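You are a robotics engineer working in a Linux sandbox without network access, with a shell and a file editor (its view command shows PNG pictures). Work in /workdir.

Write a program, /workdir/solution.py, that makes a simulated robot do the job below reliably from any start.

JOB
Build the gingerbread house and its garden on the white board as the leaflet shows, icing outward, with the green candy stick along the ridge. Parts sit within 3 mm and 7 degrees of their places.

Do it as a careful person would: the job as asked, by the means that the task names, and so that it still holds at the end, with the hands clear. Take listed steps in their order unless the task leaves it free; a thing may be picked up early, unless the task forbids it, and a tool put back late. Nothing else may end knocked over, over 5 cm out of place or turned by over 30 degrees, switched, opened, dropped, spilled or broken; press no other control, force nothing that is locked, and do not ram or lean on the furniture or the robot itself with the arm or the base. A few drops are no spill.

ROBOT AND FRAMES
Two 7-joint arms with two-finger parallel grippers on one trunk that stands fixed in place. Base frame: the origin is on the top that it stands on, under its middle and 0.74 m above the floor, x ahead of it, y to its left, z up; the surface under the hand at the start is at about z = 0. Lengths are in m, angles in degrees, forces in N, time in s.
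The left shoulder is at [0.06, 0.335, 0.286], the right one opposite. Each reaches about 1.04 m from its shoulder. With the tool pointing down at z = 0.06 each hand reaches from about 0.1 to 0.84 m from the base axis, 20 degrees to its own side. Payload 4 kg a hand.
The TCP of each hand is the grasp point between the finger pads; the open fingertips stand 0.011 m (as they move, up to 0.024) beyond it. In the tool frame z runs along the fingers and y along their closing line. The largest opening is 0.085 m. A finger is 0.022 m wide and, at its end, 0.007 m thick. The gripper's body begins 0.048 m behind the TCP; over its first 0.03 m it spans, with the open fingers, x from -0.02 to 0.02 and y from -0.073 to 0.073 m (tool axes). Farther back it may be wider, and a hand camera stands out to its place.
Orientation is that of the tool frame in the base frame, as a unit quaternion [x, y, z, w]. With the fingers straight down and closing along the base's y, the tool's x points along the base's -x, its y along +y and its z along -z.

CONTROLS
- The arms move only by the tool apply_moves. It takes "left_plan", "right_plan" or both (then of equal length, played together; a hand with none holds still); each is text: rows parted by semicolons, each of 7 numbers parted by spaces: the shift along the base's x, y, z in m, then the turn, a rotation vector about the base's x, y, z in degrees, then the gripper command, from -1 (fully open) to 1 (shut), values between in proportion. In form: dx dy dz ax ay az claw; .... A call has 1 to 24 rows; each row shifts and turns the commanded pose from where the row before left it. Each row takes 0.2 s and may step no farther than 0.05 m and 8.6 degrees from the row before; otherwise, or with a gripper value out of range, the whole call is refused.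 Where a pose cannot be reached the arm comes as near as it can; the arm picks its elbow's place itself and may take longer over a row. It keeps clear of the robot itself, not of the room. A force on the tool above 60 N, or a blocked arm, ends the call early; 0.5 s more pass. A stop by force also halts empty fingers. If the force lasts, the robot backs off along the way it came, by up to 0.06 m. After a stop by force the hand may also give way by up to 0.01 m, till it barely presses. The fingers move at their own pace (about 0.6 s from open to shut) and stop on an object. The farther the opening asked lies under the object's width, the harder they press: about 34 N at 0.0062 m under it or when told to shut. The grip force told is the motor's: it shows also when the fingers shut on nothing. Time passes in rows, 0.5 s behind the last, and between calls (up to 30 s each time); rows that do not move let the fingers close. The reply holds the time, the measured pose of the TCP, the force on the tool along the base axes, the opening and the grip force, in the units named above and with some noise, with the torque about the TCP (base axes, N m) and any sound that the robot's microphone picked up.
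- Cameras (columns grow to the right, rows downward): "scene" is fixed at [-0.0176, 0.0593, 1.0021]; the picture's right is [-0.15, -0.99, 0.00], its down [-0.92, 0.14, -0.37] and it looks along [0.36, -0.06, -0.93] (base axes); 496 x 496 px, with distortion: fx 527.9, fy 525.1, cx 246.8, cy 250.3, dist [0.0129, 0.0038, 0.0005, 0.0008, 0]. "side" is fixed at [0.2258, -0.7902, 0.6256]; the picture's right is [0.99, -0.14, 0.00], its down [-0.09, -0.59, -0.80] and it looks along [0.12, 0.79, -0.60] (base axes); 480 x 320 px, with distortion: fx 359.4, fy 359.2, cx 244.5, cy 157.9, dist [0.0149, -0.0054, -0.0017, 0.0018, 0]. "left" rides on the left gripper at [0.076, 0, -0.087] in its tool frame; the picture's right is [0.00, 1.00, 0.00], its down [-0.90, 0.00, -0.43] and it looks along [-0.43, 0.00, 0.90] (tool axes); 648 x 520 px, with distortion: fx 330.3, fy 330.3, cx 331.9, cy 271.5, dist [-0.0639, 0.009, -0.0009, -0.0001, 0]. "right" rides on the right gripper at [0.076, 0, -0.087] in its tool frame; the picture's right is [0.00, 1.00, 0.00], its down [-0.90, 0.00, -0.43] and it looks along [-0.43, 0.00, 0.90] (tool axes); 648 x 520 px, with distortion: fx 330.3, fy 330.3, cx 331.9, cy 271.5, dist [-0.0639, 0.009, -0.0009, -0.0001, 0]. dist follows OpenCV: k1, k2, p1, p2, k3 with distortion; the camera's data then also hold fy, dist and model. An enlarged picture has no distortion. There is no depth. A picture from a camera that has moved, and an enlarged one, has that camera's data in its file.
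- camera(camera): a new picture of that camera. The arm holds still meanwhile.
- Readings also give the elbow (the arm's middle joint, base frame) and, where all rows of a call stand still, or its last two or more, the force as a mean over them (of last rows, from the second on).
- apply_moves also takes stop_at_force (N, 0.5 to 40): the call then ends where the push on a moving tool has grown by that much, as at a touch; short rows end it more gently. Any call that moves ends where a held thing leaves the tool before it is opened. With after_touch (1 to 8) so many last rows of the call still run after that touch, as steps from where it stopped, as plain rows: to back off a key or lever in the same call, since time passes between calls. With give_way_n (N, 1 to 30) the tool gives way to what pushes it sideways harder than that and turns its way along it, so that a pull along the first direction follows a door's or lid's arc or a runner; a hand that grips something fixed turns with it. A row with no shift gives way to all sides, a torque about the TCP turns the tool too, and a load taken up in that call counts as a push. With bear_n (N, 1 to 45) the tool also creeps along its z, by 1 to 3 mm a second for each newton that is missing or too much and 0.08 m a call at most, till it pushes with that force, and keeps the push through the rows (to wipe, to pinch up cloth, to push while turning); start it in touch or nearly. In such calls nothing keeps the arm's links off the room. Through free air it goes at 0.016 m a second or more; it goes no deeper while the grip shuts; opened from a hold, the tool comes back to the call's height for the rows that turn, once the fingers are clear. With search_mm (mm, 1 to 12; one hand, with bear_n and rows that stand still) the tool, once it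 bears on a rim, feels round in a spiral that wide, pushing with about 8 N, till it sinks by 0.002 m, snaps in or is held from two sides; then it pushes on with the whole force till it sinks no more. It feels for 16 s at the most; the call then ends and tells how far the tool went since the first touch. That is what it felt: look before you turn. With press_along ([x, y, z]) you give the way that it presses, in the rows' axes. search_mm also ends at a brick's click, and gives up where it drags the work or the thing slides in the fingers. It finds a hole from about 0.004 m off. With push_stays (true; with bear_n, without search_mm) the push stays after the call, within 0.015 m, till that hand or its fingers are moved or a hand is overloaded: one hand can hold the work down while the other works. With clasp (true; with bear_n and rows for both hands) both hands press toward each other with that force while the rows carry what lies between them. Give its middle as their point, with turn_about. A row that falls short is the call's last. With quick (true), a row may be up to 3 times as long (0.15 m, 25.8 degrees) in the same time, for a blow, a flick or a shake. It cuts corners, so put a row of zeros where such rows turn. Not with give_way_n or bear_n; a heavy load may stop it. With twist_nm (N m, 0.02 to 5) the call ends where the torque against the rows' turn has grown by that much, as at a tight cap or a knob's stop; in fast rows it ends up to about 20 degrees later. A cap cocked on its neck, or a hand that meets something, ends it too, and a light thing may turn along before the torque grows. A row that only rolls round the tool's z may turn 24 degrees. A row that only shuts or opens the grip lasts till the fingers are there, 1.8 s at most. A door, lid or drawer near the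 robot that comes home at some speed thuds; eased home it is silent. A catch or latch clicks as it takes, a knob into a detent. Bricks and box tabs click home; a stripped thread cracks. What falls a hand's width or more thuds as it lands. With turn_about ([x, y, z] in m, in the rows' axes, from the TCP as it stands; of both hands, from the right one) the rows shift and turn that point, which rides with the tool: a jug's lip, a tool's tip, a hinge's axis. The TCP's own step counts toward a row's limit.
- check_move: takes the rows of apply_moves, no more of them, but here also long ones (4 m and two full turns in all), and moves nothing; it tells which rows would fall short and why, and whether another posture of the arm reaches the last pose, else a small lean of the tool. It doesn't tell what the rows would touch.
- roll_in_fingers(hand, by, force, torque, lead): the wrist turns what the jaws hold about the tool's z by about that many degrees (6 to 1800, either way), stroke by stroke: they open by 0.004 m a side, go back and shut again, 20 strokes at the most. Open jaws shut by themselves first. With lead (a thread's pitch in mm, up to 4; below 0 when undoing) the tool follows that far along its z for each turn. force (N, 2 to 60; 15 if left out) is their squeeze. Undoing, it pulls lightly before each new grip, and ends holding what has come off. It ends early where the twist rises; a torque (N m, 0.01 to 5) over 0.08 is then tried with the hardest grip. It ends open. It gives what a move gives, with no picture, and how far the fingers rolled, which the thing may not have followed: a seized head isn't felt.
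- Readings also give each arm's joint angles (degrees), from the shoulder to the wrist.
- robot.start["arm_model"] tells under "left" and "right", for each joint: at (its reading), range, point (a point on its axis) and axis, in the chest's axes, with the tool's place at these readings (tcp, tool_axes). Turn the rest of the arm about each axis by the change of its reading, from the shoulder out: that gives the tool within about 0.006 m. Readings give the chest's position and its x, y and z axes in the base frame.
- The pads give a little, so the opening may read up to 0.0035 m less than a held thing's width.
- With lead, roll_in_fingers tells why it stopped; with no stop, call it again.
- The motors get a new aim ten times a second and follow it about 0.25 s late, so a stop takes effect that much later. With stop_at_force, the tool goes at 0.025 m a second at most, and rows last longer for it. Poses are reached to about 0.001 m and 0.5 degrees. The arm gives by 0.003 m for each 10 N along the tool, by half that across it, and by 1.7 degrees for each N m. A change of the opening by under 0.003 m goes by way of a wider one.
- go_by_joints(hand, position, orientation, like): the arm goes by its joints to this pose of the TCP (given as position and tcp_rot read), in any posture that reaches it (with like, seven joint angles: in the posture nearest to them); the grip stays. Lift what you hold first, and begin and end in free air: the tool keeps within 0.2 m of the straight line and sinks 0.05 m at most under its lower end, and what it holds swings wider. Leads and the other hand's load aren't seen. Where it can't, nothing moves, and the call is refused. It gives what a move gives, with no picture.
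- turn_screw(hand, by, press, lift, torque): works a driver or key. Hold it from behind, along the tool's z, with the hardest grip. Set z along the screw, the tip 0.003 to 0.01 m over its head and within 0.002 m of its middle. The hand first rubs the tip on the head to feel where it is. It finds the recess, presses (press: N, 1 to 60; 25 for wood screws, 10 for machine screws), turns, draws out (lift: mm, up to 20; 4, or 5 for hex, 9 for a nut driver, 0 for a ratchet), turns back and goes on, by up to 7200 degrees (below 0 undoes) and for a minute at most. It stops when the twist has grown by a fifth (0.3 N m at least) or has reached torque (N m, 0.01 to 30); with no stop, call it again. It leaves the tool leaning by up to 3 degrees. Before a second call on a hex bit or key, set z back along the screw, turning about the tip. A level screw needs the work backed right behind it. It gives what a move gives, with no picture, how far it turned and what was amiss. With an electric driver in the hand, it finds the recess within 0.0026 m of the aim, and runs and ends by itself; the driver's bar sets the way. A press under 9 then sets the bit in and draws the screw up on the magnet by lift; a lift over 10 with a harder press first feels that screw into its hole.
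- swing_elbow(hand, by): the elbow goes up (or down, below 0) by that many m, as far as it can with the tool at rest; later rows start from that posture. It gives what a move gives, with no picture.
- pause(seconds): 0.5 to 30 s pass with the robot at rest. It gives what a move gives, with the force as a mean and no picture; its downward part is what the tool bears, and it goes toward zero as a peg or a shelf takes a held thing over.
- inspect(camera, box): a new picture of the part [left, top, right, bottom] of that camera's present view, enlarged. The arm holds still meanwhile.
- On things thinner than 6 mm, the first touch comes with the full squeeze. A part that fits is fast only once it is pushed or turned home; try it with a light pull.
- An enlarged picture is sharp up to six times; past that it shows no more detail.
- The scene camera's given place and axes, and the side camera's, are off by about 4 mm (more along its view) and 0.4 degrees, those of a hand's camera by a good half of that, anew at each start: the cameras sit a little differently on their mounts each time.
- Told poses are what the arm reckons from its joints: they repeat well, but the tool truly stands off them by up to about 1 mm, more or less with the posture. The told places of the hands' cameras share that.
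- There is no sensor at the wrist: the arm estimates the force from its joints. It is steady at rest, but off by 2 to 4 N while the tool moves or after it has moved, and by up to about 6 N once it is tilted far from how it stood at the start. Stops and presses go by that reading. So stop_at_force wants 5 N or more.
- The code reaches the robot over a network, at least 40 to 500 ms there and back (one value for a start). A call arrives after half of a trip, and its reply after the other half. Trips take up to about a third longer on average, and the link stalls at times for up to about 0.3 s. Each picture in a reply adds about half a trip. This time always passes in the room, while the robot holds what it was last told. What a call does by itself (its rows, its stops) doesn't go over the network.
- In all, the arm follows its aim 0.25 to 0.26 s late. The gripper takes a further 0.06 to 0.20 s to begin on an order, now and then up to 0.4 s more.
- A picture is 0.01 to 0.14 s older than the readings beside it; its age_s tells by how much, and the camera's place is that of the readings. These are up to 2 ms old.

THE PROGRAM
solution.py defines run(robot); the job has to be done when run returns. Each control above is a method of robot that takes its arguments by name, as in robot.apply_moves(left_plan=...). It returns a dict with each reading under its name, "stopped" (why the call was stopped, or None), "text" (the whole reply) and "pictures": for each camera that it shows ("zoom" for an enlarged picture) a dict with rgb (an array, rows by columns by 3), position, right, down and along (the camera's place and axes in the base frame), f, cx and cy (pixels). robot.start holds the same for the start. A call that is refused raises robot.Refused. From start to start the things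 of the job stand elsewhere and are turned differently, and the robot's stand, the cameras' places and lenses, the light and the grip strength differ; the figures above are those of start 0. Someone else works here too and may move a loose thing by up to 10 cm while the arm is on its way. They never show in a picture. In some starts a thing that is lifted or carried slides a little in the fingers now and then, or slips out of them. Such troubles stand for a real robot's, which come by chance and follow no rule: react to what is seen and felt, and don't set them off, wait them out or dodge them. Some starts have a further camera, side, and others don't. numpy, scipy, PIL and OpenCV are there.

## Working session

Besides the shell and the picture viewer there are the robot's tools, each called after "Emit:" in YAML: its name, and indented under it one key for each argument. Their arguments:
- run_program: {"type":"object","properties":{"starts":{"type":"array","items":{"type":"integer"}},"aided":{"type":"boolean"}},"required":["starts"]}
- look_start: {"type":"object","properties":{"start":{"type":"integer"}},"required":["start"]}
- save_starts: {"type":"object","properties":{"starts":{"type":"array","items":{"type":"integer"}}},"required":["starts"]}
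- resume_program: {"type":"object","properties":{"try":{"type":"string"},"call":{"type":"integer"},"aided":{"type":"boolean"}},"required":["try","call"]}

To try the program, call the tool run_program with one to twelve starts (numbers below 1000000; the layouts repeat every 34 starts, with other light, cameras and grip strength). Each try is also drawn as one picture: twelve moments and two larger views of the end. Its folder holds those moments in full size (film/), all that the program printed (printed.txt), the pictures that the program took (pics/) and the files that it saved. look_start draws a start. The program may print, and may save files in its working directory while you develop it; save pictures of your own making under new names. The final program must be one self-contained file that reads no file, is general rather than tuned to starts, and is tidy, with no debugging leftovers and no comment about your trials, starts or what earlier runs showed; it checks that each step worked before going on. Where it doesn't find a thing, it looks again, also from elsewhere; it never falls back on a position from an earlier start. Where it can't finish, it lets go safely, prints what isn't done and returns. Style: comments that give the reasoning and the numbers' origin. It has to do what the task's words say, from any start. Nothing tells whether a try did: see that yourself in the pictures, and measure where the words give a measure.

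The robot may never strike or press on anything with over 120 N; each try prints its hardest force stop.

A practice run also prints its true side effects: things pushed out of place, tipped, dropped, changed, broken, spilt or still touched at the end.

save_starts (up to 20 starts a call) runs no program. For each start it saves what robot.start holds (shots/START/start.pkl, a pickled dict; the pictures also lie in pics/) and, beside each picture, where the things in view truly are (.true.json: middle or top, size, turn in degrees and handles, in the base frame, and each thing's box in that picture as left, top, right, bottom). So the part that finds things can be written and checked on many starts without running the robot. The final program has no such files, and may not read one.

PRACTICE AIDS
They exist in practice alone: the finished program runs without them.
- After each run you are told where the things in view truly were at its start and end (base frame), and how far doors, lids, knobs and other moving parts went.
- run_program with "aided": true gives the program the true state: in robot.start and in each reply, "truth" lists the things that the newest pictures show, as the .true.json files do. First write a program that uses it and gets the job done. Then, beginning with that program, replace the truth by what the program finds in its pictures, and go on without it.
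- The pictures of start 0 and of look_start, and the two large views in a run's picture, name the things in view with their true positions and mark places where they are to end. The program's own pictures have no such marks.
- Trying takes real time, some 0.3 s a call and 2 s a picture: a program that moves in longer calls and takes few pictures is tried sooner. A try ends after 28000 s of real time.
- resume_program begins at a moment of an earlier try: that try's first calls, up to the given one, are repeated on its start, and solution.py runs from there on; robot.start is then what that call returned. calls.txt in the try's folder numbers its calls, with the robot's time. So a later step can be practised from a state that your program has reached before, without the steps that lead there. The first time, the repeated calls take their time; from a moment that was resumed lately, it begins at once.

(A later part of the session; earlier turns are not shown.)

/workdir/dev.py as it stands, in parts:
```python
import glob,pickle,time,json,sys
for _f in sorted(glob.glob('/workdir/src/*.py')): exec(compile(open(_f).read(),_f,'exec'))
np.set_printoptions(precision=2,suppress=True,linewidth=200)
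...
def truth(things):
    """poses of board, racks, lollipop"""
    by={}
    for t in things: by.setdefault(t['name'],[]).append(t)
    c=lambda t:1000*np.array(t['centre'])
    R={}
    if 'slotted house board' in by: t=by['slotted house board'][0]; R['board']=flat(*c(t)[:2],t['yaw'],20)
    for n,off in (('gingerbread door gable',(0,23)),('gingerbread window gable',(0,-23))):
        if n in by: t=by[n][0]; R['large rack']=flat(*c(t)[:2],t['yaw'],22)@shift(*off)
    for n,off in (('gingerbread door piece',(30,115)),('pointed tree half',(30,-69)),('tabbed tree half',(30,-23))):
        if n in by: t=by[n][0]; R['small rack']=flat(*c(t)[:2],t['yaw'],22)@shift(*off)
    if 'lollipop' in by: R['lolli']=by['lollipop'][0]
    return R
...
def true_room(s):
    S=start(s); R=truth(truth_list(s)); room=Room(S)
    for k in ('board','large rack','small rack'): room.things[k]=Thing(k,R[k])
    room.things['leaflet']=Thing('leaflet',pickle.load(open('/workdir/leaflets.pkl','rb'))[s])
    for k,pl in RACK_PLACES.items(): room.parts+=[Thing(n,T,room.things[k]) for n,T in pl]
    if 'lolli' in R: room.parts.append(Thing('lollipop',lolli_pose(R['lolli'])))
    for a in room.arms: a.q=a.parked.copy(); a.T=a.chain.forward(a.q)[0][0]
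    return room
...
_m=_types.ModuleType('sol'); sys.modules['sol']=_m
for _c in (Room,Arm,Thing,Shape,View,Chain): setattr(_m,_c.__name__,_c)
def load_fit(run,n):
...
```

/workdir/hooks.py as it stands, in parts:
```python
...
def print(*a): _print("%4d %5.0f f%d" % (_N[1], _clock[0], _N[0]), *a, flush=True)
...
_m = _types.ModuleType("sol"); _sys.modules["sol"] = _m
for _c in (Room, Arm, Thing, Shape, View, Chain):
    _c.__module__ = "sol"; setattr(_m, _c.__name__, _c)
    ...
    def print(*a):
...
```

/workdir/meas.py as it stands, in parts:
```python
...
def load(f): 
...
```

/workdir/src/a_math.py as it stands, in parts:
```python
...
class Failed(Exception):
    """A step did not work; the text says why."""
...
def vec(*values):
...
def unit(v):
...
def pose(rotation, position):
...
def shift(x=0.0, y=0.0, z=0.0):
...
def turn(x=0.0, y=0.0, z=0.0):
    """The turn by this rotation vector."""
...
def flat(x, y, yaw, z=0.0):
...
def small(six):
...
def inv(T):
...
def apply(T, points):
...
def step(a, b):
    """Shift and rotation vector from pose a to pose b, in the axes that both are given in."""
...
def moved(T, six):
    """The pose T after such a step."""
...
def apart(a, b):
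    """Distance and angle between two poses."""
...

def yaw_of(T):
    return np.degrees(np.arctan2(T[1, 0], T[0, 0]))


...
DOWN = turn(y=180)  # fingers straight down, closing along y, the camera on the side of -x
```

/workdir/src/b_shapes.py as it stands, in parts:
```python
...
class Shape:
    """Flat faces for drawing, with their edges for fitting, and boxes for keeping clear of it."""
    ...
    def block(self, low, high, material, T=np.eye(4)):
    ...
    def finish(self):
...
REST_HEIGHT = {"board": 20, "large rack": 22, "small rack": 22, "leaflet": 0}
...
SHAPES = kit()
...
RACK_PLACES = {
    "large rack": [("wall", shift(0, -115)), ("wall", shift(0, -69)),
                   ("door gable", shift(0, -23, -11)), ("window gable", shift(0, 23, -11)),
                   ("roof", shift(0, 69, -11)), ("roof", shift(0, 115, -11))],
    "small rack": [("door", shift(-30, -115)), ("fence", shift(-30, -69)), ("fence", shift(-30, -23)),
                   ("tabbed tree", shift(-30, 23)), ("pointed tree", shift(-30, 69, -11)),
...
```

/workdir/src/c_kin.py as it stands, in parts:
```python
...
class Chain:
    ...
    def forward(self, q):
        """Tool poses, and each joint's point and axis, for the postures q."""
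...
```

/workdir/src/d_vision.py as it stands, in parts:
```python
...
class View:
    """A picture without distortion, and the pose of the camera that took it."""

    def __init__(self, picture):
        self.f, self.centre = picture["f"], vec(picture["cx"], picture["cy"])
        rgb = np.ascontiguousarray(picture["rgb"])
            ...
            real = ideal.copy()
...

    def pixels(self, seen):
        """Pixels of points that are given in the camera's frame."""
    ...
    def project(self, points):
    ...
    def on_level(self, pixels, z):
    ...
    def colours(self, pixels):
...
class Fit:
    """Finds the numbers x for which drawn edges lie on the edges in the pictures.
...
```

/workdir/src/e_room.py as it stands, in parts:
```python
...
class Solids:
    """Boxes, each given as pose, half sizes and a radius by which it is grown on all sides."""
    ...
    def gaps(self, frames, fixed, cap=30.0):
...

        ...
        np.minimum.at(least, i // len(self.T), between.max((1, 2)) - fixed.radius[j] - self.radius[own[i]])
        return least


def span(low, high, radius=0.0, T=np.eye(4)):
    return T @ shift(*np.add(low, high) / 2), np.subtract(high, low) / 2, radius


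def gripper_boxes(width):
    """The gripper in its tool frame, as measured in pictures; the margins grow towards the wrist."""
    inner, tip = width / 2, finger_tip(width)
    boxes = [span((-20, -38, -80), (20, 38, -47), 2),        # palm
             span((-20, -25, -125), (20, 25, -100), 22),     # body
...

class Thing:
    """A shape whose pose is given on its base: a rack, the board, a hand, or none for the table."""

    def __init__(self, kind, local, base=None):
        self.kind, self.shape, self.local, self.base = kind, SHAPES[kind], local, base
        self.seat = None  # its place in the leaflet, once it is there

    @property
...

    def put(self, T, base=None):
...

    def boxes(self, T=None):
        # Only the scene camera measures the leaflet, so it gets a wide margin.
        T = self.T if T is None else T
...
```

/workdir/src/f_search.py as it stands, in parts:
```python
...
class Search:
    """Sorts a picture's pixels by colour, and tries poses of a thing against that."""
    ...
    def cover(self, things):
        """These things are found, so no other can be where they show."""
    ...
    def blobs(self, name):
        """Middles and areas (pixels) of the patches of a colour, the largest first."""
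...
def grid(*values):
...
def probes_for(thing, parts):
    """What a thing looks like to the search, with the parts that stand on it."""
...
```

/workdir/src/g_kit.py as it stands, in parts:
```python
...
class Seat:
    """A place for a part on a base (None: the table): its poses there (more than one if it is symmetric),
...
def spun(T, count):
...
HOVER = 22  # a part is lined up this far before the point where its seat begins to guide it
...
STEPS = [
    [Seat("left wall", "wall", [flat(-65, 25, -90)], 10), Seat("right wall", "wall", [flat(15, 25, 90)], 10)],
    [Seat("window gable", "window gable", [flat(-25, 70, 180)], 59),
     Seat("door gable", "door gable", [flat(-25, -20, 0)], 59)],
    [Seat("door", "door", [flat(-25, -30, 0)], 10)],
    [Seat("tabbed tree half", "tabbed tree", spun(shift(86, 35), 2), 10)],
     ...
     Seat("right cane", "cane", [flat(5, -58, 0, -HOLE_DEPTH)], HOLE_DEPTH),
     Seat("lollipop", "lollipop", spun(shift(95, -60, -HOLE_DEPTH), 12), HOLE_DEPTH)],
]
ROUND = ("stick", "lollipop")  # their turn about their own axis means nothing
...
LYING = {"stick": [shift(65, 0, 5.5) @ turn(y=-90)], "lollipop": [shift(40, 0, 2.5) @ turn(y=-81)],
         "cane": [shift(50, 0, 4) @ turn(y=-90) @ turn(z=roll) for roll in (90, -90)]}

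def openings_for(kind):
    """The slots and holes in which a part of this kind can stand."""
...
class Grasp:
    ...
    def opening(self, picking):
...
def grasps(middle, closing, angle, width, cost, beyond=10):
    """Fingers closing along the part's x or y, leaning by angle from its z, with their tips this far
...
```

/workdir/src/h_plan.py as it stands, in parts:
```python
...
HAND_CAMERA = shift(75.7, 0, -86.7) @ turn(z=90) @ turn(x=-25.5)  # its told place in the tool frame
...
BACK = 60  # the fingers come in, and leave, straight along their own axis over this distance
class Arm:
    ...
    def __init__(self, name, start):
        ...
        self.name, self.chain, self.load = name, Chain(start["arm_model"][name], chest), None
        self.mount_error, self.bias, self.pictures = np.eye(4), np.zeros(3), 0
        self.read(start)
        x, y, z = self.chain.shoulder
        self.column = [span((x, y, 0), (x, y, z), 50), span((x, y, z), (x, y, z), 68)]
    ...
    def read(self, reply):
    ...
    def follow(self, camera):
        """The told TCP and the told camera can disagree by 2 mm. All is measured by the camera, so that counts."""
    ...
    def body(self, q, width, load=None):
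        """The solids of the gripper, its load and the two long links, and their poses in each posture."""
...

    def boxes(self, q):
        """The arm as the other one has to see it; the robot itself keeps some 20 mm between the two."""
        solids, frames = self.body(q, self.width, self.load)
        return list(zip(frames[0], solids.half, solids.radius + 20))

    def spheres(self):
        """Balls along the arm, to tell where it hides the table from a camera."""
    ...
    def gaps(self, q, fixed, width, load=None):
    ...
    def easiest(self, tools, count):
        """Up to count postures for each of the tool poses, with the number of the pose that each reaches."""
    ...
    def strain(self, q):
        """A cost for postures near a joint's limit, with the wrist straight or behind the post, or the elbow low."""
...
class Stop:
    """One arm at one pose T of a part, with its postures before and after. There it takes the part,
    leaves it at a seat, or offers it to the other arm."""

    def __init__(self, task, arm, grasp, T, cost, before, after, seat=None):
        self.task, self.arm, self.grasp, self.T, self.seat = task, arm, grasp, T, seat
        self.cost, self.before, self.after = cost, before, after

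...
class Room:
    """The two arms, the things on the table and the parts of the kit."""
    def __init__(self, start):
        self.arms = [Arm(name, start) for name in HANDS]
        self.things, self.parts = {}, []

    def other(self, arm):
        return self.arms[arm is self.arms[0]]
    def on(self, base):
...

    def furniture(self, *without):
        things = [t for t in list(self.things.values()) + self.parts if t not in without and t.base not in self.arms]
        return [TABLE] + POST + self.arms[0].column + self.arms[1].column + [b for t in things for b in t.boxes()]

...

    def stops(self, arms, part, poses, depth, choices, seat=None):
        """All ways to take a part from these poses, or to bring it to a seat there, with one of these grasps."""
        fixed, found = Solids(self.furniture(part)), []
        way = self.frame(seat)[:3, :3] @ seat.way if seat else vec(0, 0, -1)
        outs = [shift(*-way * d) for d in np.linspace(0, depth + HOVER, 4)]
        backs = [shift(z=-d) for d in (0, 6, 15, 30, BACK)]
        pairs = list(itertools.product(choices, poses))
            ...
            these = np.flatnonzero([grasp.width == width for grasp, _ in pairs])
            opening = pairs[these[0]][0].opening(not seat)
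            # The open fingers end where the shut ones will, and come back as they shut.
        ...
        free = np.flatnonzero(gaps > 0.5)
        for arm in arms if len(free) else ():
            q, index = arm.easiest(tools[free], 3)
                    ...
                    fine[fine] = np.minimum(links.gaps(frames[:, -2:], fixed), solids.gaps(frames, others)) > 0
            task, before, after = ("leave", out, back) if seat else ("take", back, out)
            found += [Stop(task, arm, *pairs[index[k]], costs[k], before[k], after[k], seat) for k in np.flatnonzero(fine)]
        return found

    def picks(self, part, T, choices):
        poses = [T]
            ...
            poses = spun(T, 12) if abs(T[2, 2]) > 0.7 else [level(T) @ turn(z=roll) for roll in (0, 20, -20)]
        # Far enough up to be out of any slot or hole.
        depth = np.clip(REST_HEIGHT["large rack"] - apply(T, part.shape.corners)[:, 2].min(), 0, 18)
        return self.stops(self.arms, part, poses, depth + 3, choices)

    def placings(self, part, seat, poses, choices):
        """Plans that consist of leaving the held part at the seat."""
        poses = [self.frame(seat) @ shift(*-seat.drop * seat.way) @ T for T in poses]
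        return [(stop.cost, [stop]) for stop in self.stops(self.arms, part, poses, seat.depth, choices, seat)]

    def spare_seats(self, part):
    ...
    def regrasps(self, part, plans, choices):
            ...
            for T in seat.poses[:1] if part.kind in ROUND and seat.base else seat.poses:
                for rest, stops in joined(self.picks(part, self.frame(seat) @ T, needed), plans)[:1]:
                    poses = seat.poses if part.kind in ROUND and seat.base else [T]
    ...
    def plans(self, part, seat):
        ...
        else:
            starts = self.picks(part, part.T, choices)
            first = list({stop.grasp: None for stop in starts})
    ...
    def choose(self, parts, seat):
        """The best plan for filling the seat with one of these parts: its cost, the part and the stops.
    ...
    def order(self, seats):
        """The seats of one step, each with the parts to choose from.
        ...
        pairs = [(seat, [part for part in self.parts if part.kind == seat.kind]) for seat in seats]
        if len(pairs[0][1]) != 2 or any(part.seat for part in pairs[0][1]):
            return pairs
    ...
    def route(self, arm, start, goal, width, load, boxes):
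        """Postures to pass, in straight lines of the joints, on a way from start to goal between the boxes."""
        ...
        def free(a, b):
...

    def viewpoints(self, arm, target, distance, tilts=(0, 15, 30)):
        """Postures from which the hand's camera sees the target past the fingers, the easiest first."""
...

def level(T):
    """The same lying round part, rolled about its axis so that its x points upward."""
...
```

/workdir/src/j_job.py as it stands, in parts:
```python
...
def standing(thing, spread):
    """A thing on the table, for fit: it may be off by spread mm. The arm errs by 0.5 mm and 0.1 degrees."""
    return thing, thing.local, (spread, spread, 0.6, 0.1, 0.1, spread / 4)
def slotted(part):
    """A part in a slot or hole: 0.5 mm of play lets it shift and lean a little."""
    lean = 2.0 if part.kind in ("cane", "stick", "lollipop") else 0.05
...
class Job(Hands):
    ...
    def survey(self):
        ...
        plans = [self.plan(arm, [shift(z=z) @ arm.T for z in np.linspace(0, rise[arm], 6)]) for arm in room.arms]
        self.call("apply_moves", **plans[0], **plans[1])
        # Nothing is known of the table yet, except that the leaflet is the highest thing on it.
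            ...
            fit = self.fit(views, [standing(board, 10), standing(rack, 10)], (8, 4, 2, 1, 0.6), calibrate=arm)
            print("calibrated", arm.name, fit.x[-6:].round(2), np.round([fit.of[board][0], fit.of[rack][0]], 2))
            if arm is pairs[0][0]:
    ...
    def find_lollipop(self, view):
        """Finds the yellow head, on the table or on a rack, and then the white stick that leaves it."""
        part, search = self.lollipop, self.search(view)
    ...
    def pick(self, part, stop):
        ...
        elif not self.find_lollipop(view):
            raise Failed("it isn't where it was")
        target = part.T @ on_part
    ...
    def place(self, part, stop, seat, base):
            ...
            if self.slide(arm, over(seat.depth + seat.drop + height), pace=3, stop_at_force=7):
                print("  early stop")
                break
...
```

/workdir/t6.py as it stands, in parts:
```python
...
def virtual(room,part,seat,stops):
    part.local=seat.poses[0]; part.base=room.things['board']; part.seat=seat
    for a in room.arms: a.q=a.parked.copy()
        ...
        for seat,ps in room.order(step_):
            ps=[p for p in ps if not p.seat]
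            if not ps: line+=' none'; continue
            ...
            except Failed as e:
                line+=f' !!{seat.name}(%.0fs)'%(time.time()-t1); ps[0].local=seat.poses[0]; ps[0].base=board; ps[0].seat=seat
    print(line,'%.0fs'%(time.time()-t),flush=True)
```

View /workdir/v/a.png

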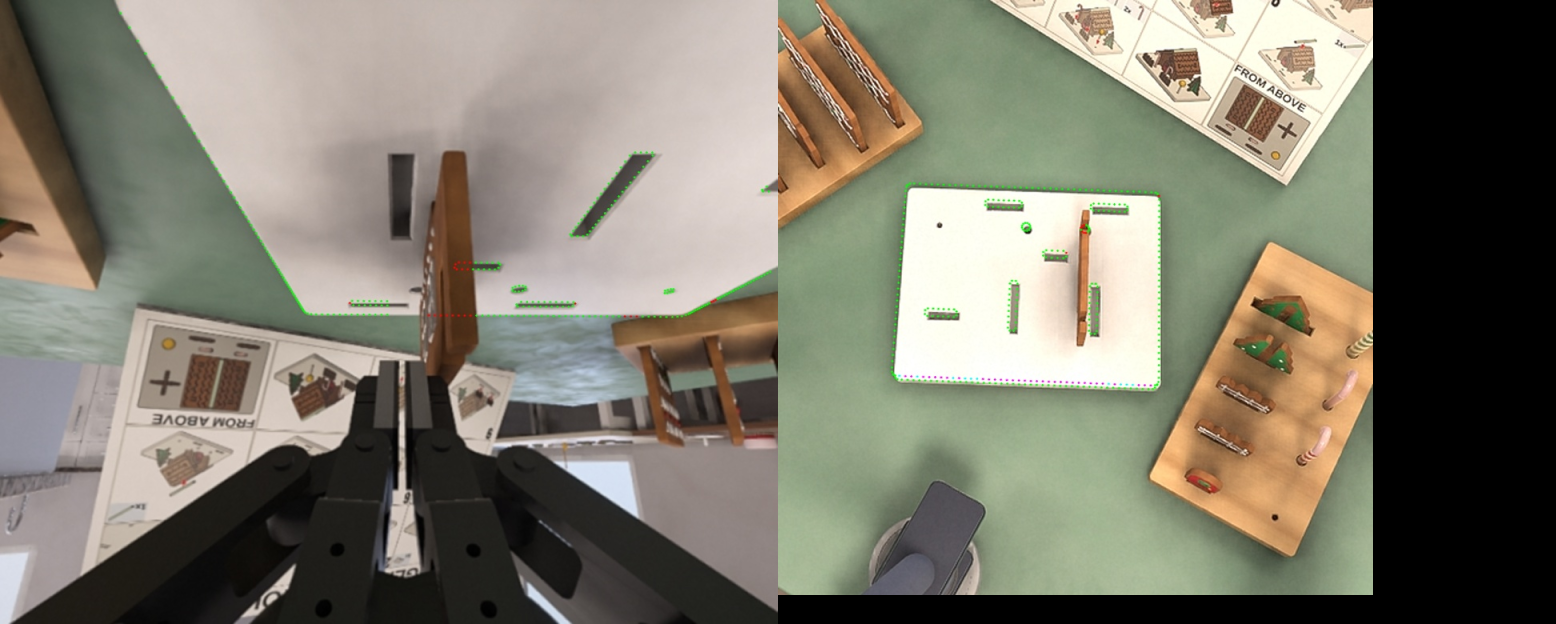

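```bash
cd /workdir; cp -r src bak/src_1; python - <<'P'
from dev import *
sub('e_room.py',
('''        return least


def span(''','''        return least

    def crossed(self, starts, ends):
        """Whether each of these straight lines passes through one of the solids."""
        a, b = (np.einsum("nji,nmj->nmi", self.T[:, :3, :3], p - self.T[:, None, :3, 3]) for p in (starts, ends))
        half = (self.half + self.radius[:, None])[:, None]
        parts = (np.stack([-half, half]) - a) / (b - a + 1e-9)
        return (parts.min(0).max(2).clip(0) < parts.max(0).min(2).clip(None, 1)).any(0)


def span('''),
('''    def __init__(self, kind, local, base=None):
        self.kind, self.shape, self.local, self.base = kind, SHAPES[kind], local, base
        self.seat = None  # its place in the leaflet, once it is there
''','''    def __init__(self, kind, local, base=None, seat=None):
        self.kind, self.shape, self.local, self.base = kind, SHAPES[kind], local, base
        self.seat, self.done, self.lost = seat, False, False
'''),
('''    def boxes(self, T=None):
        # Only''','''    def lose(self):
        """Its pose now only tells where it was last."""
        self.put(self.T)
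        self.seat, self.done, self.lost = None, False, True

    def boxes(self, T=None):
        # Only'''))
sub('g_kit.py',
('''def openings_for(kind):''','''def rack_seat(rack, kind, T):
    return Seat(f"its place in the {rack}", kind, [T], 18 if kind in LYING else 11, base=rack)


def openings_for(kind):'''))
sub('h_plan.py',
('''self.mount_error, self.bias, self.pictures = np.eye(4), np.zeros(3), 0
''','''self.mount_error, self.bias, self.pictures = np.eye(4), np.zeros(3), 0
        self.claw, self.held_width = -1.0, 0.0
'''),
('''    def boxes(self, q):
        """The arm as the other one has to see it; the robot itself keeps some 20 mm between the two."""
        solids, frames = self.body(q, self.width, self.load)
        return list(zip(frames[0], solids.half, solids.radius + 20))
''','''    def boxes(self, q, margin=20):
        """The arm as the other one has to see it; the robot itself keeps some 20 mm between the two."""
        solids, frames = self.body(q, self.width, self.load)
        return list(zip(frames[0], solids.half, solids.radius + margin))
'''),
('''    leaves it at a seat, or offers it to the other arm."""

    def __init__(self, task, arm, grasp, T, cost, before, after, seat=None):
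        self.task, self.arm, self.grasp, self.T, self.seat = task, arm, grasp, T, seat
''','''    leaves it at a seat (in the pose place on the seat's base), or offers it to the other arm."""

    def __init__(self, task, arm, grasp, T, cost, before, after, seat=None, place=None):
        self.task, self.arm, self.grasp, self.T, self.seat, self.place = task, arm, grasp, T, seat, place
'''),
('''        self.things, self.parts = {}, []
''','''        self.things, self.parts = {}, []
        self.setbacks = []  # tool poses at which an arm has failed; they are liked less from then on
'''),
('''    def furniture(self, *without):
        things = [t for t in list(self.things.values()) + self.parts if t not in without and t.base not in self.arms]
''','''    def known(self):
        return list(self.things.values()) + [part for part in self.parts if not part.lost]

    def furniture(self, *without):
        things = [t for t in self.known() if t not in without and t.base not in self.arms]
'''),
('''    def stops(self, arms, part, poses, depth, choices, seat=None):
        """All ways to take a part from these poses, or to bring it to a seat there, with one of these grasps."""
        fixed, found = Solids(self.furniture(part)), []
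        way = self.frame(seat)[:3, :3] @ seat.way if seat else vec(0, 0, -1)
        outs = [shift(*-way * d) for d in np.linspace(0, depth + HOVER, 4)]
''','''    def way_out(self, seat):
        """The straight step that frees a part from this seat, or from wherever it lies."""
        return -(seat.depth + HOVER) * self.frame(seat)[:3, :3] @ seat.way if seat else vec(0, 0, HOVER + 5)

    def stops(self, task, part, poses, choices, seat):
        """All ways to take a part from these poses, or to leave it there, with one of these grasps."""
        fixed, found = Solids(self.furniture(part)), []
        outs = [shift(*d) for d in np.linspace(0, self.way_out(seat), 4)]
'''),
('''opening(not seat)''','''opening(task == "take")'''),
('''        for arm in arms if len(free) else ():''','''        for arm in self.arms if len(free) else ():'''),
('''            task, before, after = ("leave", out, back) if seat else ("take", back, out)
            found += [Stop(task, arm, *pairs[index[k]], costs[k], before[k], after[k], seat) for k in np.flatnonzero(fine)]
        return found

    def picks(self, part, T, choices):''','''            for T in (T for who, T in self.setbacks if who is arm):
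                costs += 2 * (np.abs((tools[index] - T)[:, :3] * (100, 100, 100, 1)).max((1, 2)) < 15)
            before, after = (back, out) if task == "take" else (out, back)
            found += [Stop(task, arm, *pairs[index[k]], costs[k], before[k], after[k], seat) for k in np.flatnonzero(fine)]
        return found

    def picks(self, part, T, choices, seat):'''),
('''        # Far enough up to be out of any slot or hole.
        depth = np.clip(REST_HEIGHT["large rack"] - apply(T, part.shape.corners)[:, 2].min(), 0, 18)
        return self.stops(self.arms, part, poses, depth + 3, choices)
''','''        return self.stops("take", part, poses, choices, seat)
'''),
('''        poses = [self.frame(seat) @ shift(*-seat.drop * seat.way) @ T for T in poses]
        return [(stop.cost, [stop]) for stop in self.stops(self.arms, part, poses, seat.depth, choices, seat)]
''','''        over = self.frame(seat) @ shift(*-seat.drop * seat.way)
        stops = self.stops("leave", part, [over @ T for T in poses], choices, seat)
        for stop in stops:
            stop.place = inv(over) @ stop.T
        return [(stop.cost, [stop]) for stop in stops]
'''),
('self.picks(part, self.frame(seat) @ T, needed)','self.picks(part, self.frame(seat) @ T, needed, seat)'),
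('self.picks(part, part.T, choices)','self.picks(part, part.T, choices, part.seat)'),
('any(part.seat for part in pairs[0][1])','any(part.done or part.lost for part in pairs[0][1])'),
)
s=open('src/h_plan.py').read()
a=s.index('    def viewpoints('); b=s.index('def level(T)')
s=s[:a]+'''    def viewpoints(self, arm, points, distance, tilts, liking=None, without=()):
        """Postures from which the hand's camera sees the points past its fingers, with their costs, the best first.

        liking rates the directions of sight from 0 to 1.
        """
        target, other = points.mean(0), self.other(arm)
        back = shift(*-(HAND_CAMERA[:3, 3] + distance * unit(vec(-0.25, 0, 1))))
        tools = np.array([flat(*target[:2], yaw, target[2]) @ turn(y=tilt) @ DOWN @ back
                          for yaw in range(0, 360, 20) for tilt in tilts])
        eyes, posture = (tools @ HAND_CAMERA)[:, :3, 3], other.q if other.load else other.parked
        # The lines of sight end a little short, so that a thing doesn't hide its own points.
        starts, ends = np.repeat(eyes, len(points), 0), np.tile(points, (len(eyes), 1))
        hidden = Solids(self.furniture(*without) + other.boxes(posture, 0)).crossed(starts, ends + 12 * unit(starts - ends))
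        merits = (1 - hidden.reshape(len(eyes), -1).mean(1)) * (liking(unit(target - eyes)) if liking else 1)
        q, index = arm.easiest(tools, 2)
        if not len(q):
            return []
        fine = arm.gaps(q, Solids(self.furniture() + other.boxes(posture)), 60, arm.load) > 25
        costs = arm.strain(q) + travel(arm.q, q) + 6 * (1 - merits[index])
        return [(costs[k], q[k]) for k in np.argsort(costs) if fine[k]]


'''+s[b:]
open('src/h_plan.py','w').write(s)
P
cat > src/i_hands.py <<'E'
# ---------------------------------------------------------------- moving and looking

FINE = (2.5, 1.2, 0.7, 0.5)  # the rounds of a fit that starts within some 3 mm
COARSE = (8, 4, 2, 1, 0.6)


class Hands:
    """The robot's controls, with the room's model kept up to date."""

    def __init__(self, robot):
        self.robot, self.room = robot, Room(robot.start)
        self.scene_shift, self.squeezes = np.eye(4), {}

    def call(self, control, **arguments):
        reply = getattr(self.robot, control)(**arguments)
        for arm in self.room.arms:
            if arm.name + "_position" in reply:
                arm.read(reply)
        for arm in self.room.arms:
            if arm.load and (arm.grip < 2 or arm.width < arm.held_width - 2.5):
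                arm.load.lose()
                arm.load = None
                raise Failed("it slipped out of the fingers")
        return reply

    @staticmethod
    def plan(arm, poses):
        rows = [np.r_[step(a, b) * (0.001, 0.001, 0.001, 1, 1, 1), arm.claw] for a, b in zip(poses, poses[1:])]
        return {arm.name + "_plan": ";".join(" ".join(f"{value:.5f}" for value in row) for row in rows)}

    def play(self, arm, poses, **options):
        """Goes through the poses, a row each; tells why it stopped, if it did."""
        for k in range(0, len(poses) - 1, 24):
            stopped = self.call("apply_moves", **self.plan(arm, poses[k:k + 25]), **options)["stopped"]
            if stopped:
                return stopped
        return None

    def slide(self, arm, *targets, pace=20.0, **options):
        """Goes in straight lines, pace mm a row. Steps count from the measured pose, so errors don't add up."""
        poses = [arm.T]
        for target in targets:
            start, (distance, angle) = poses[-1], apart(poses[-1], target)
            count = int(max(distance / pace, angle / 5)) + 1
            poses += [moved(start, step(start, target) * (k + 1) / count) for k in range(count)]
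        return self.play(arm, poses, **options)

    def fingers(self, arm, opening):
        arm.claw = 1 - 2 * opening / 85
        self.play(arm, [arm.T, arm.T])

    def grip(self, arm, width):
        """Closes on a thing this wide with 10 to 17 N; from 21 N on, the edges of gingerbread and candy give.

        The force follows from how far under the width the fingers are sent, in steps of 1 mm.
        """
        for _ in range(3):
            under = self.squeezes.setdefault(width, 4)
            self.fingers(arm, round(width) - under)
            print(" grip", width, under, round(arm.width, 1), arm.grip)
            if not width - 3.5 < arm.width < width + 2 or arm.grip < 1:
                return False
            if arm.grip > 10 or under >= round(width):
                return True
            more = int(np.clip((14 - arm.grip) * (under - 1.5) / arm.grip, 1, 3))
            self.squeezes[width] = min(under + more, round(width))
            self.fingers(arm, min(width + 4, 85))
        return False

    def back_off(self, arm):
        """Draws the open fingers straight back, slowly while they are beside the part."""
        self.slide(arm, arm.T @ shift(z=-10), arm.T @ shift(z=-BACK), pace=12)

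    def reaches(self, arm, poses):
        """Asks the robot whether it can follow these poses from where it is."""
        chosen = [poses[k] for k in np.unique(np.linspace(0, len(poses) - 1, 25).round().astype(int))]
        try:
            return not self.call("check_move", **self.plan(arm, chosen)).get(f"{arm.name} hand would fall short")
        except self.robot.Refused:
            return False

    def by_joints(self, arm, goal):
        """In pieces of at most 50 degrees, so that the tool stays near the way that was found free."""
        for q in np.linspace(arm.q, goal, int(np.abs(goal - arm.q).max() / 50) + 2)[1:]:
            T = arm.chain.forward(q)[0][0]
            try:
                reply = self.call("go_by_joints", hand=arm.name, position=(T[:3, 3] / 1000).tolist(),
                                  orientation=Rotation.from_matrix(T[:3, :3]).as_quat().tolist(), like=q.tolist())
            except self.robot.Refused as refusal:
                raise Failed(f"the {arm.name} arm refused its way: {refusal}")
            if reply["stopped"]:
                raise Failed(f"the {arm.name} arm was stopped: {reply['stopped']}")

    def travel(self, arm, goal, opening=None, boxes=None):
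        """Takes the arm to a posture on a free way. The other one is parked first, unless it holds something."""
        other = self.room.other(arm)
        if goal is not arm.parked and not other.load:
            self.park(other)
        if opening and opening < arm.width - 2:
            self.fingers(arm, opening)
        way = self.room.route(arm, arm.q, goal, arm.width, arm.load, (boxes or self.room.furniture()) + other.boxes(other.q))

        # Rows are much faster than go_by_joints. Each leg starts and ends slowly, so no corner is cut.
        postures = [arm.q]
        for a, b in zip(way, way[1:]):
            tools = arm.chain.forward(np.linspace(a, b, 21))[0]
            distance, angle = 20 * np.max([apart(*pair) for pair in zip(tools, tools[1:])], 0)
            count = int(1.3 * max(distance / 48, angle / 8.2)) + 2
            part = np.arange(1, count + 1) / count
            postures += list(a + (part - 0.28 * np.sin(2 * np.pi * part) / (2 * np.pi))[:, None] * (b - a))
        poses = list(arm.chain.forward(np.array(postures))[0])
        if self.reaches(arm, poses):
            stopped = self.play(arm, poses)
            if stopped:
                raise Failed(f"the {arm.name} arm was stopped: {stopped}")
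        else:
            for q in way[1:]:
                self.by_joints(arm, q)
        if not near(arm.T, poses[-1], 8, 3):
            raise Failed(f"the {arm.name} arm fell short")
        if opening and opening > arm.width + 1:
            self.fingers(arm, opening)

    def park(self, arm, boxes=None):
        if not near(arm.T, arm.chain.forward(arm.parked)[0][0], 20, 10):
            self.travel(arm, arm.parked, boxes=boxes)

    def look(self, source, box=None):
        """A picture from an arm's camera or from a named one; enlarged, if a box is given."""
        name = source if isinstance(source, str) else source.name
        reply = self.call("camera", camera=name) if box is None else self.call("inspect", camera=name, box=box)
        view = View(reply["pictures"][name if box is None else "zoom"], source)
        if view.arm:
            source.follow(view.T)
            view.T, view.tool, view.width = view.T @ source.mount_error, source.T, source.width
        elif name == "scene":
            view.T = self.scene_shift @ view.T
        return view

    def closer(self, view, centre, radius):
        """An enlarged picture of a ball of this radius, by the camera that took the plain view."""
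        seen = apply(inv(view.T), centre)
        half = np.minimum(view.f * radius / seen[2] * view.size / view.size[1], view.size / 2)
        middle = np.clip(view.pixels(seen), half, view.size - half)
        return self.look(view.source, [int(value) for value in np.r_[middle - half, middle + half]])

    def visit(self, arms, points, distance, tilts=(0, 15, 30), **wishes):
        """A picture of the points from the camera of one of these arms."""
        options = [(cost, arm, q) for arm in arms
                   for cost, q in self.room.viewpoints(arm, points, distance, tilts, **wishes)[:3]]
        for _, arm, q in sorted(options, key=lambda option: option[0]):
            loads = [a.load for a in self.room.arms]
            try:
                self.travel(arm, q)
                return self.look(arm)
            except Failed as trouble:
                if loads != [a.load for a in self.room.arms]:
                    raise
                print(trouble)
        raise Failed("no arm finds a place to look from")

    def fit(self, views, loose, widths, calibrate=None):
        """Fits things to the views and leaves them where they fit best.

        loose lists a thing, a frame on its base, and how far it may shift along and turn about that
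        frame's axes (sigmas). With calibrate, that arm's camera is fitted too, by its finger pads.
        """
        things, known = [thing for thing, _, _ in loose], self.room.known()
        tracked = things + [t for t in known if t.base in things and t not in things]
        rest = [t for t in known if t not in tracked]
        before = [thing.local for thing in things]
        grippers = [[(shape(v.width), v.tool) for shape in (finger_pads, finger_bodies)] if v.arm else [] for v in views]
        for view, bodies in zip(views, grippers):
            bodies += [(gripper_shape(arm.width), arm.T) for arm in self.room.arms if arm.load and arm is not view.arm]

        def scene(x, k):
            for i, (thing, frame, _) in enumerate(loose):
                thing.local = frame @ small(x[6 * i:6 * i + 6]) @ inv(frame) @ before[i]
            seen = inv(views[k].T @ small(x[-6:]) if calibrate else views[k].T)
            bodies = [(t.shape, t.T) for t in tracked] + grippers[k] + [(t.shape, t.T) for t in rest]
            return [(shape, seen @ T) for shape, T in bodies]

        # A hand's camera sits about 2 mm and 0.25 degrees off its told place.
        sigma = np.concatenate([s for _, _, s in loose] + [(2, 2, 2, 0.3, 0.3, 0.3)] * bool(calibrate))
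        fit = Fit(views, scene, len(tracked) + bool(calibrate), np.maximum(sigma, 1e-3), widths)
        scene(fit.x, 0)
        fit.of = {thing: fit.support(k) for k, thing in enumerate(tracked)}
        if calibrate:
            calibrate.mount_error = calibrate.mount_error @ small(fit.x[-6:])
        return fit

    def refit(self, views, loose, least, starts=(), widths=FINE):
        """Fits one thing from its present pose and, while that isn't convincing, from these others too.

        Tells the best support. If that is under least, the thing is left as it was.
        """
        thing, tries = loose[0], []
        before = thing.local
        for start in [before, *starts]:
            thing.local = start
            tries.append((self.fit(views, [loose], widths).of[thing], thing.local))
            if tries[-1][0][0] > 0.92:
                break
        # A few stray millimetres of edge prove nothing.
        support, best = max(((share * min(length / 25, 1), T) for (share, length), T in tries), key=lambda t: t[0])
        print("  refit", thing.kind, [round(t[0][0], 2) for t in tries], round(tries[0][0][1]), step(before, best).round(1))
        thing.local = best if support >= least else before
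        return support
E
cat > src/j_survey.py <<'E'
# ---------------------------------------------------------------- finding the things

def standing(thing, spread):
    """A thing on the table, for fit: it may be off by spread mm. The arm errs by 0.5 mm and 0.1 degrees."""
    return thing, thing.local, (spread, spread, 0.6, 0.1, 0.1, spread / 4)


def adrift(part, distance, angle):
    """A part that may be off in any direction."""
    return part, part.local @ shift(*part.shape.middle), (distance,) * 3 + (angle,) * 3


def slotted(part):
    """A part in a slot or hole: 0.5 mm of play lets it shift and lean a little."""
    lean = 2.0 if part.kind in LYING else 0.05
    return part, part.local, (0.3, 0.3, 0.1, max(lean, 0.7), lean, 5.0 if part.kind == "cane" else 0.5)


def gripped(part, spread):
    """A part between the pads: it can slide along them and turn about their closing line. Held by its
    narrow or round sides, it can also rock."""
    closing, rocking = np.abs(part.local[1, :3]), 3.0 if part.base.held_width > 20 else 0.15
    return (part, pose(part.local[:3, :3], (0, 0, 15)),
            np.r_[0.15 + spread * (1 - closing), rocking + 1.5 * spread * closing])


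def outline_points(thing):
    """A dozen points on a thing, to tell how much of it is in sight."""
    corners = thing.shape.corners
    return apply(thing.T, corners[np.linspace(0, len(corners) - 1, 12).astype(int)])


OBLIQUE = (-45, -30, -15, 45, 60, 75)  # tilts of the hand that give a view from 30 to 60 degrees off the vertical


class Survey(Hands):

    def search(self, view):
        pole = [(vec(-15 - 0.14 * z, 0, z), 70 if z < 120 else 25) for z in range(40, 700, 15)]
        return Search(view, pole + [s for arm in self.room.arms if arm is not view.arm for s in arm.spheres()])

    def spot(self, search, thing, allowed=None):
        """Puts the thing where it fits the picture best, and tells how well."""
        leaflet, found = thing.kind == "leaflet", [(0.0, thing.T)]
        for score, place in search.best(probes_for(thing, self.room.on(thing)), 30 if leaflet else 20, 5, allowed):
            thing.put(flat(*place, REST_HEIGHT[thing.kind]))
            fit = self.fit([search.view], [standing(thing, 20)], COARSE[:-1])
            found.append((score + (0.5 if leaflet else 2) * fit.support()[0], thing.T))
        merit, T = max(found, key=lambda item: item[0])
        thing.put(T)
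        return merit

    def survey(self):
        room = self.room
        rise = {arm: max(380 - arm.T[2, 3], 0) for arm in room.arms}
        plans = [self.plan(arm, [shift(z=z) @ arm.T for z in np.linspace(0, rise[arm], 6)]) for arm in room.arms]
        self.call("apply_moves", **plans[0], **plans[1])
        # Nothing is known of the table yet, except that the leaflet is the highest thing on it.
        unknown = room.furniture() + [span((-200, -900, 0), (1100, 900, 270))]
        for arm in room.arms:
            self.park(arm, unknown)

        view = self.look("scene")
        search, away = self.search(view), flat(5000, 0, 0)

        def faces_camera(places):
            yaw = np.radians(places[:, 2])
            normals = np.c_[0.866 * np.sin(yaw), -0.866 * np.cos(yaw), np.full(len(yaw), 0.5)]
            return (unit(view.T[:3, 3] - places * (1, 1, 0)) * normals).sum(1) > 0.45

        for kind in ("board", "large rack", "small rack", "leaflet"):
            room.things[kind] = thing = Thing(kind, away)
            room.parts += [Thing(part, T, thing, rack_seat(kind, part, T)) for part, T in RACK_PLACES.get(kind, [])]
        for thing in room.things.values():
            merit = self.spot(search, thing, faces_camera if thing.kind == "leaflet" else None)
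            search.cover([thing] + room.on(thing))
            print("found", thing.kind, round(merit, 2), thing.T[:2, 3].round(), round(yaw_of(thing.T)))

        # A rack looks much the same from both ends; an enlarged picture tells them apart.
        board, racks = room.things["board"], [room.things["large rack"], room.things["small rack"]]
        for rack in racks:
            close, tries = self.closer(view, rack.T[:3, 3], 190), []
            for T in spun(rack.T, 2):
                rack.put(T)
                tries.append((self.fit([close], [standing(rack, 10)], (5, 2.5, 1.2, 0.7)).support()[0], rack.T))
            rack.put(max(tries, key=lambda item: item[0])[1])
            print(rack.kind, [round(m, 2) for m, _ in tries])

        # Each hand looks at the board and at the nearer rack, which also tells how its camera sits.
        if sum(np.linalg.norm(a.chain.shoulder - r.T[:3, 3]) - np.linalg.norm(a.chain.shoulder - o.T[:3, 3])
               for a, r, o in zip(room.arms, racks, racks[::-1])) > 0:
            racks.reverse()
        pairs = sorted(zip(room.arms, racks), key=lambda pair: pair[1].kind == "large rack")
        for arm, rack in pairs:
            seen_at = board.T
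            views = [self.visit([arm], thing.T[None, :3, 3], 300, without=room.parts) for thing in (board, rack)]
            fit = self.fit(views, [standing(board, 10), standing(rack, 10)], COARSE, calibrate=arm)
            print("calibrated", arm.name, fit.x[-6:].round(2), np.round([fit.of[board][0], fit.of[rack][0]], 2))
            if arm is pairs[0][0]:
                # The scene camera's error is much the same for all that it saw.
                self.scene_shift = shift(*(board.T - seen_at)[:2, 3])
                for thing in room.things.values():
                    if thing not in (board, rack):
                        thing.put(self.scene_shift @ thing.T)
        lollipop = Thing("lollipop", away)
        lollipop.lose()
        room.parts.append(lollipop)
        self.park(arm)
        self.find_lollipop(lollipop, self.look("scene"))

    def locate(self, base, view):
        """Measures the board or a rack anew in a hand's view; the arms' errors differ by 3 mm between postures."""
        starts = [shift(x, y) @ base.local for x, y in ((4, 0), (-4, 0), (0, 4), (0, -4))]
        if self.refit([view], standing(base, 2), 0.6, starts) < 0.6:
            raise Failed(f"the {base.kind} isn't where it was")

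    def align(self, view, base):
        """Corrects the view's pose by the board or rack in it, so that it can be used together with others."""
        before = base.local
        starts = [shift(x, y) @ before for x, y in ((4, 0), (-4, 0), (0, 4), (0, -4))]
        self.refit([view], (base, before, (2.5, 2.5, 2, 0.3, 0.3, 0.6)), 0.6, starts, (4,) + FINE)
        correction, base.local = before @ inv(base.local), before
        view.T, view.tool = correction @ view.T, correction @ view.tool
        return view

    def find_lollipop(self, part, view):
        """Finds the yellow head, on the table or on a rack, and then the white stick that leaves it."""
        search = self.search(view)
        for pixel, area in search.blobs("yellow")[:3]:
            base = next((t for t in self.room.things.values() if t.kind != "leaflet" and
                         (np.abs(apply(inv(t.T), view.on_level(pixel, t.T[2, 3] + 13))[:2]) < t.shape.corners.max(0)[:2]).all()), None)
            head = view.on_level(pixel, 13 + (base.T[2, 3] if base else 0))
            if not 0.1 < area / (np.pi * (13 * view.f / apply(inv(view.T), head)[2]) ** 2) < 1.6:
                continue
            if view.f / apply(inv(view.T), head)[2] < 1:
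                return self.find_lollipop(part, self.closer(view, head, 110))
            poses = [shift(*head) @ turn(z=yaw) @ turn(y=-tilt) @ shift(z=-67)
                     for tilt in (81, 180) for yaw in range(0, 360, 3)]
            stick = grid([0], [0], range(2, 50, 3))
            along = np.array([apply(T, stick) for T in poses])
            sideways = unit(np.cross(along[:, -1] - along[:, 0], along[:, 0] - view.T[:3, 3]))[:, None]
            light = [np.log(view.colours(view.project(along + d * sideways))[..., 2] + 8) for d in (0, -6, 6)]
            ridge = (light[0] - np.maximum(light[1], light[2])).clip(-0.1, 0.3).mean(1)
            part.put(poses[ridge.argmax()])
            fit = self.fit([view], [(part, shift(*head), (3, 3, 1, 2, 2, 3))], (3, 1.5, 0.8, 0.5))
            print("lollipop", head.round(), ridge.max().round(2), part.T[:3, 2].round(2), fit.x.round(1), np.round(fit.of[part], 2))
            if fit.of[part][0] > 0.5:
                part.lost = False
                return True
        return False

    def find(self, part):
        for arm in self.room.arms:
            self.park(arm)
        view = self.look("scene")
        if part.kind == "lollipop":
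            if self.find_lollipop(part, view):
                return
            for x, y in ((150, 400), (150, -400), (400, 300), (400, -300), (400, 0)):
                if self.find_lollipop(part, self.visit(self.room.arms, vec((x, y, 0)), 400)):
                    return
        self.fit([self.closer(view, part.T[:3, 3] * (1, 1, 0), 250)], [standing(self.room.things["board"], 0.01)], (1,))
        raise Failed("it can't be found")
E
rm src/j_job.py; cat > src/k_job.py <<'E'
# ---------------------------------------------------------------- the job

class Job(Survey):

    def take(self, part, stop):
        """Grips the part where it stands or lies, or in the other hand, and frees it."""
        arm, grasp, holder = stop.arm, stop.grasp, part.base if part.base in self.room.arms else None
        if holder:
            part.local = part.local if part.kind not in ROUND else inv(holder.T) @ respun(part.T, stop.T)
        else:
            part.put(stop.T, part.base)
        self.travel(arm, stop.before, grasp.opening(True))
        view = self.look(arm)
        if part.base and not holder:
            self.locate(part.base, view)
        seated = part.seat and part.base and (part.kind in LYING or any(near(part.local, T, 1.5, 1.5) for T in part.seat.poses))
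        starts = [] if seated else [shift(*d) @ part.local for d in 5 * np.vstack([np.eye(3), -np.eye(3)])]
        if self.refit([view], slotted(part) if seated else adrift(part, 2, 2), 0.5, starts) < 0.5:
            if not holder:
                part.lose()
            raise Failed("it isn't where it was")
        target = part.T @ grasp.T
        if not near(arm.T @ shift(z=BACK), target, 12, 12):
            raise Failed("it lies differently than it seemed from afar")
        stopped = (self.slide(arm, target @ shift(z=8 - BACK), target @ shift(z=-6), pace=5, stop_at_force=10)
                   or self.slide(arm, target, pace=3, stop_at_force=10))
        print(" at", step(arm.T, target).round(1))
        if stopped or not near(arm.T, target, 3, 2.5):
            self.back_off(arm)
            raise Failed(f"the fingers didn't get there: {stopped}")
        if not self.grip(arm, grasp.width):
            closed = arm.width
            self.fingers(arm, grasp.opening(True))
            self.back_off(arm)
            raise Failed(f"the fingers closed to {closed:.1f} mm")

        # The pads square the part and centre it.
        out, error = self.room.way_out(part.seat), step(inv(grasp.T), inv(arm.T) @ part.T)
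        part.local, part.base, part.seat = moved(inv(grasp.T), error * (1, 0, 1, 0, 1, 0)), arm, None
        arm.load, arm.held_width = part, arm.width
        if holder:
            holder.load = None
            self.fingers(holder, holder.held_width + 8)
            self.back_off(holder)
        elif self.slide(arm, shift(*out) @ arm.T, pace=5, stop_at_force=20):
            arm.load = None
            part.lose()
            self.fingers(arm, grasp.opening(False))
            self.back_off(arm)
            raise Failed("it doesn't come free")

    def confirm_load(self, arm, view):
        """Whether the hand's own camera shows the part in the fingers as expected.

        It sees a plate that is held by its faces edge on; that tells of a slide, but doesn't measure it.
        """
        part, before = arm.load, arm.load.local
        edge_on = arm.held_width < 10 and part.kind not in LYING
        support = self.refit([view], gripped(part, 1), 0.7)
        unmoved = near(shift(z=-15) @ part.local @ inv(before) @ shift(z=15), np.eye(4), *((1.6, 1.6) if edge_on else (3, 8)))
        if edge_on:
            part.local = before
        return unmoved and support > (0.88 if edge_on else 0.75)

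    def observe(self, part, base):
        """The other hand looks from the side at the held part and its seat."""
        arm = part.base
        closing = arm.T[:3, 1]
        side = self.visit([self.room.other(arm)], outline_points(part), 210, OBLIQUE,
                          liking=lambda sight: np.abs(sight @ closing).clip(0, 0.75) / 0.75)
        views = [self.align(side, base), self.look(arm)]
        # It slides the way that it hangs, and turns about the pads.
        down, pads = -arm.T[2, :3] * (1, 0, 1), shift(z=15)
        starts = [shift(*d * down) @ pads @ turn(y=a) @ inv(pads) @ part.local for d in (6, 12, 0) for a in (0, 7, -7)]
        if self.refit(views, gripped(part, 5), 0.65, starts, (5,) + FINE) < 0.65:
            raise Failed("it can't be made out in the fingers")

    def insert(self, part, stop):
        """Lines the part up over its seat and pushes it home. Tells how many mm were left."""
        arm, seat, frame = stop.arm, stop.seat, self.room.frame(stop.seat)
        way, home = frame[:3, :3] @ seat.way, frame @ stop.place @ inv(part.local)

        def over(height):
            return shift(*-(height + seat.drop) * way) @ home

        fingers = Solids(gripper_boxes(arm.width + 4))
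        if (fingers.gaps(over(0) @ fingers.T, Solids(self.room.furniture()))[0] < -1.5
                or not near(arm.T, over(seat.depth + HOVER), 25, 25)):
            raise Failed("it has shifted too far in the fingers")
        # The arm stops within 1 mm of its aim; each of these steps takes out what the last one left.
        for height in (9, 5.5, 2):
            stopped = self.slide(arm, over(seat.depth + height), pace=3, stop_at_force=7)
            if stopped or not near(arm.T, over(seat.depth + height), 3, 2.5):
                print("  early stop", height, stopped)
                break
        else:
            print("  line", step(arm.T, over(seat.depth + height)).round(1))
            self.slide(arm, over(0 if seat.drop else -3), pace=2.5 if seat.depth < 30 else 4, stop_at_force=7)
        print(" in", round(step(arm.T, over(0))[:3] @ way, 1), step(arm.T, over(0)).round(1))
        return step(arm.T, over(0))[:3] @ way

    def leave(self, part, stop):
        arm, seat, base = stop.arm, stop.seat, self.room.things.get(stop.seat.base)
        self.travel(arm, stop.before)
        for attempt in range(3):
            view = self.look(arm)
            if base:
                self.locate(base, view)
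            if (not self.confirm_load(arm, view) or attempt) and base:
                self.observe(part, base)
            left = self.insert(part, stop)
            # 4 mm into its guides it can't fall any more, and often drops home once it is let go.
            if left < np.clip(seat.depth - 4, 3.5, 40):
                break
            out = self.room.way_out(seat)
            self.slide(arm, shift(*out - left * unit(out)) @ arm.T, pace=5)
        else:
            raise Failed("it doesn't go in")
        arm.load, part.local, part.base, part.seat = None, stop.place, base, seat
        self.fingers(arm, stop.grasp.opening(False))
        self.back_off(arm)
        self.verify(part, self.look(arm), left < 2.5)

    def verify(self, part, view, felt_home):
        """Measures where a part sits that was let go; from further sides, while that isn't clear."""
        place, base, views = part.local, part.base, []
        way, middle = part.seat.way, shift(*part.shape.middle)
        starts = [shift(*-way * d) @ place for d in (4, 8, 15, 30) if d < part.seat.depth + 5]
        if part.kind == "cane":
            starts += [place @ turn(z=a) for a in (12, -12, 25, -25)]
        for look in range(3):
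            if look:
                normal, last = part.T[:3, 0 if part.kind == "stick" else 1], views[-1].T[:3, 2]
                view = self.visit(self.room.arms, outline_points(part), 210, OBLIQUE + (0, 15, 30),
                                  liking=lambda sight: (0.5 + 0.5 * np.abs(sight @ normal)) * (1 - (sight @ last).clip(0) ** 4))
            views.append(self.align(view, base) if base else view)
            part.local = place
            support = self.refit(views, adrift(part, 2, 3), 0, starts if look else [])
            distance, angle = apart(place @ middle, part.local @ middle)
            print(" verify", look, round(support, 2), round(distance, 1), round(angle, 1))
            # The job allows 3 mm and 7 degrees; the rest is left for the error of the measurement.
            if look == 0 and felt_home and support > 0.85 and distance < 1.8 and angle < 4:
                break
            if look and support > 0.75:
                break
        if support < 0.55:
            part.local = place
            part.lose()
            raise Failed("it isn't where it was let go")
        if distance < 2.4 and angle < 5.5:
            part.done = any(part.seat in seats for seats in STEPS)
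            if part.kind not in LYING:
                part.local = place

    def install(self, seat, parts):
        """Fills the seat with one of the parts. After any trouble, it plans anew from what is then known."""
        room = self.room
        parts = [part for part in parts if not part.done]
        for _ in range(10):
            stop = None
            try:
                if all(part.lost for part in parts):
                    self.find(parts[0])
                cost, part, stops = room.choose([part for part in parts if not part.lost], seat)
                print("plan", seat.name, round(cost, 1), [(s.task, s.arm.name, s.seat and s.seat.name) for s in stops][1:],
                      stops[0].grasp.width, stops[0].grasp.T[:3, 2].round(2))
                parts = [part]
                for stop in stops:
                    if stop.task == "take":
                        self.take(part, stop)
                    elif stop.task == "offer":
                        self.travel(stop.arm, stop.before)
                    elif stop.task == "leave":
                        self.leave(part, stop)
                        break
                if part.done:
                    return True
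            except Failed as trouble:
                print(f"!! {seat.name}: {trouble}")
                if "can't be found" in str(trouble):
                    return False
                if stop and not part.lost:
                    room.setbacks.append((stop.arm, stop.T @ stop.grasp.T))
        return False


def run(robot):
    job = Job(robot)
    job.survey()
    for seats in STEPS:
        for seat, parts in job.room.order(seats):
            if not job.install(seat, parts):
                print("NOT DONE", seat.name)
                if any(arm.load for arm in job.room.arms):
                    return
    for arm in job.room.arms:
        job.park(arm)
E
python - <<'P'
import sys; sys.path.insert(0,'/workdir')
def sub(p,*pairs):
    p='/workdir/src/'+p; s=open(p).read()
    for a,b in pairs:
        assert s.count(a)==1,(p,s.count(a),a); s=s.replace(a,b)
    open(p,'w').write(s)
sub('a_math.py',('''def yaw_of(T):''','''def near(a, b, distance, angle):
    return bool(np.all(np.less(apart(a, b), (distance, angle))))


def respun(T, like):
    """The pose T, turned about its own z so that it comes nearest to the other."""
    return T @ turn(z=yaw_of(inv(T) @ like))


def yaw_of(T):'''))
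sub('d_vision.py',('''    def __init__(self, picture):
        self.f,''','''    def __init__(self, picture, source):
        """source is a fixed camera's name, or an arm; then tool and width tell how its gripper stood."""
        self.source, self.arm = source, None if isinstance(source, str) else source
        self.tool = self.width = None
        self.f,'''))
sub('e_room.py',('''class Thing:''','''def gripper_shape(width):
    """A gripper as the other hand's camera sees it; it only hides things."""
    shape = Shape()
    for T, half, radius in gripper_boxes(width):
        shape.block(-half - radius, half + radius, "dark", T)
    return shape.finish()


class Thing:'''))
P
sed -i "s/room.parts+=\[Thing(n,T,room.things\[k\]) for n,T in pl\]/room.parts+=[Thing(n,T,room.things[k],rack_seat(k,n,T)) for n,T in pl]/; s/for _c in (Room,Arm,Thing,Shape,View,Chain)/for _c in (Room,Arm,Thing,Shape,View,Chain,Seat)/" dev.py
sed -i "s/for _c in (Room, Arm, Thing, Shape, View, Chain)/for _c in (Room, Arm, Thing, Shape, View, Chain, Seat)/" hooks.py
sed -i "s/part.seat=seat$/part.seat=seat; part.done=True/; s/if not p.seat/if not p.done/; s/ps\[0\].seat=seat/ps[0].seat=seat; ps[0].done=True/" t6.py
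export OMP_NUM_THREADS=1 OPENBLAS_NUM_THREADS=1; python t6.py 0 1 3 && ./build.sh
```

```text
0: . . . . . . . . . . . . . . [lollipop:2.7 tLy78h,lLy78h 1s] 9s
1: . . . . . . . . . . . . . . . 11s
3: . . . . . . . . . . . . . . . 9s
1993 lines
```

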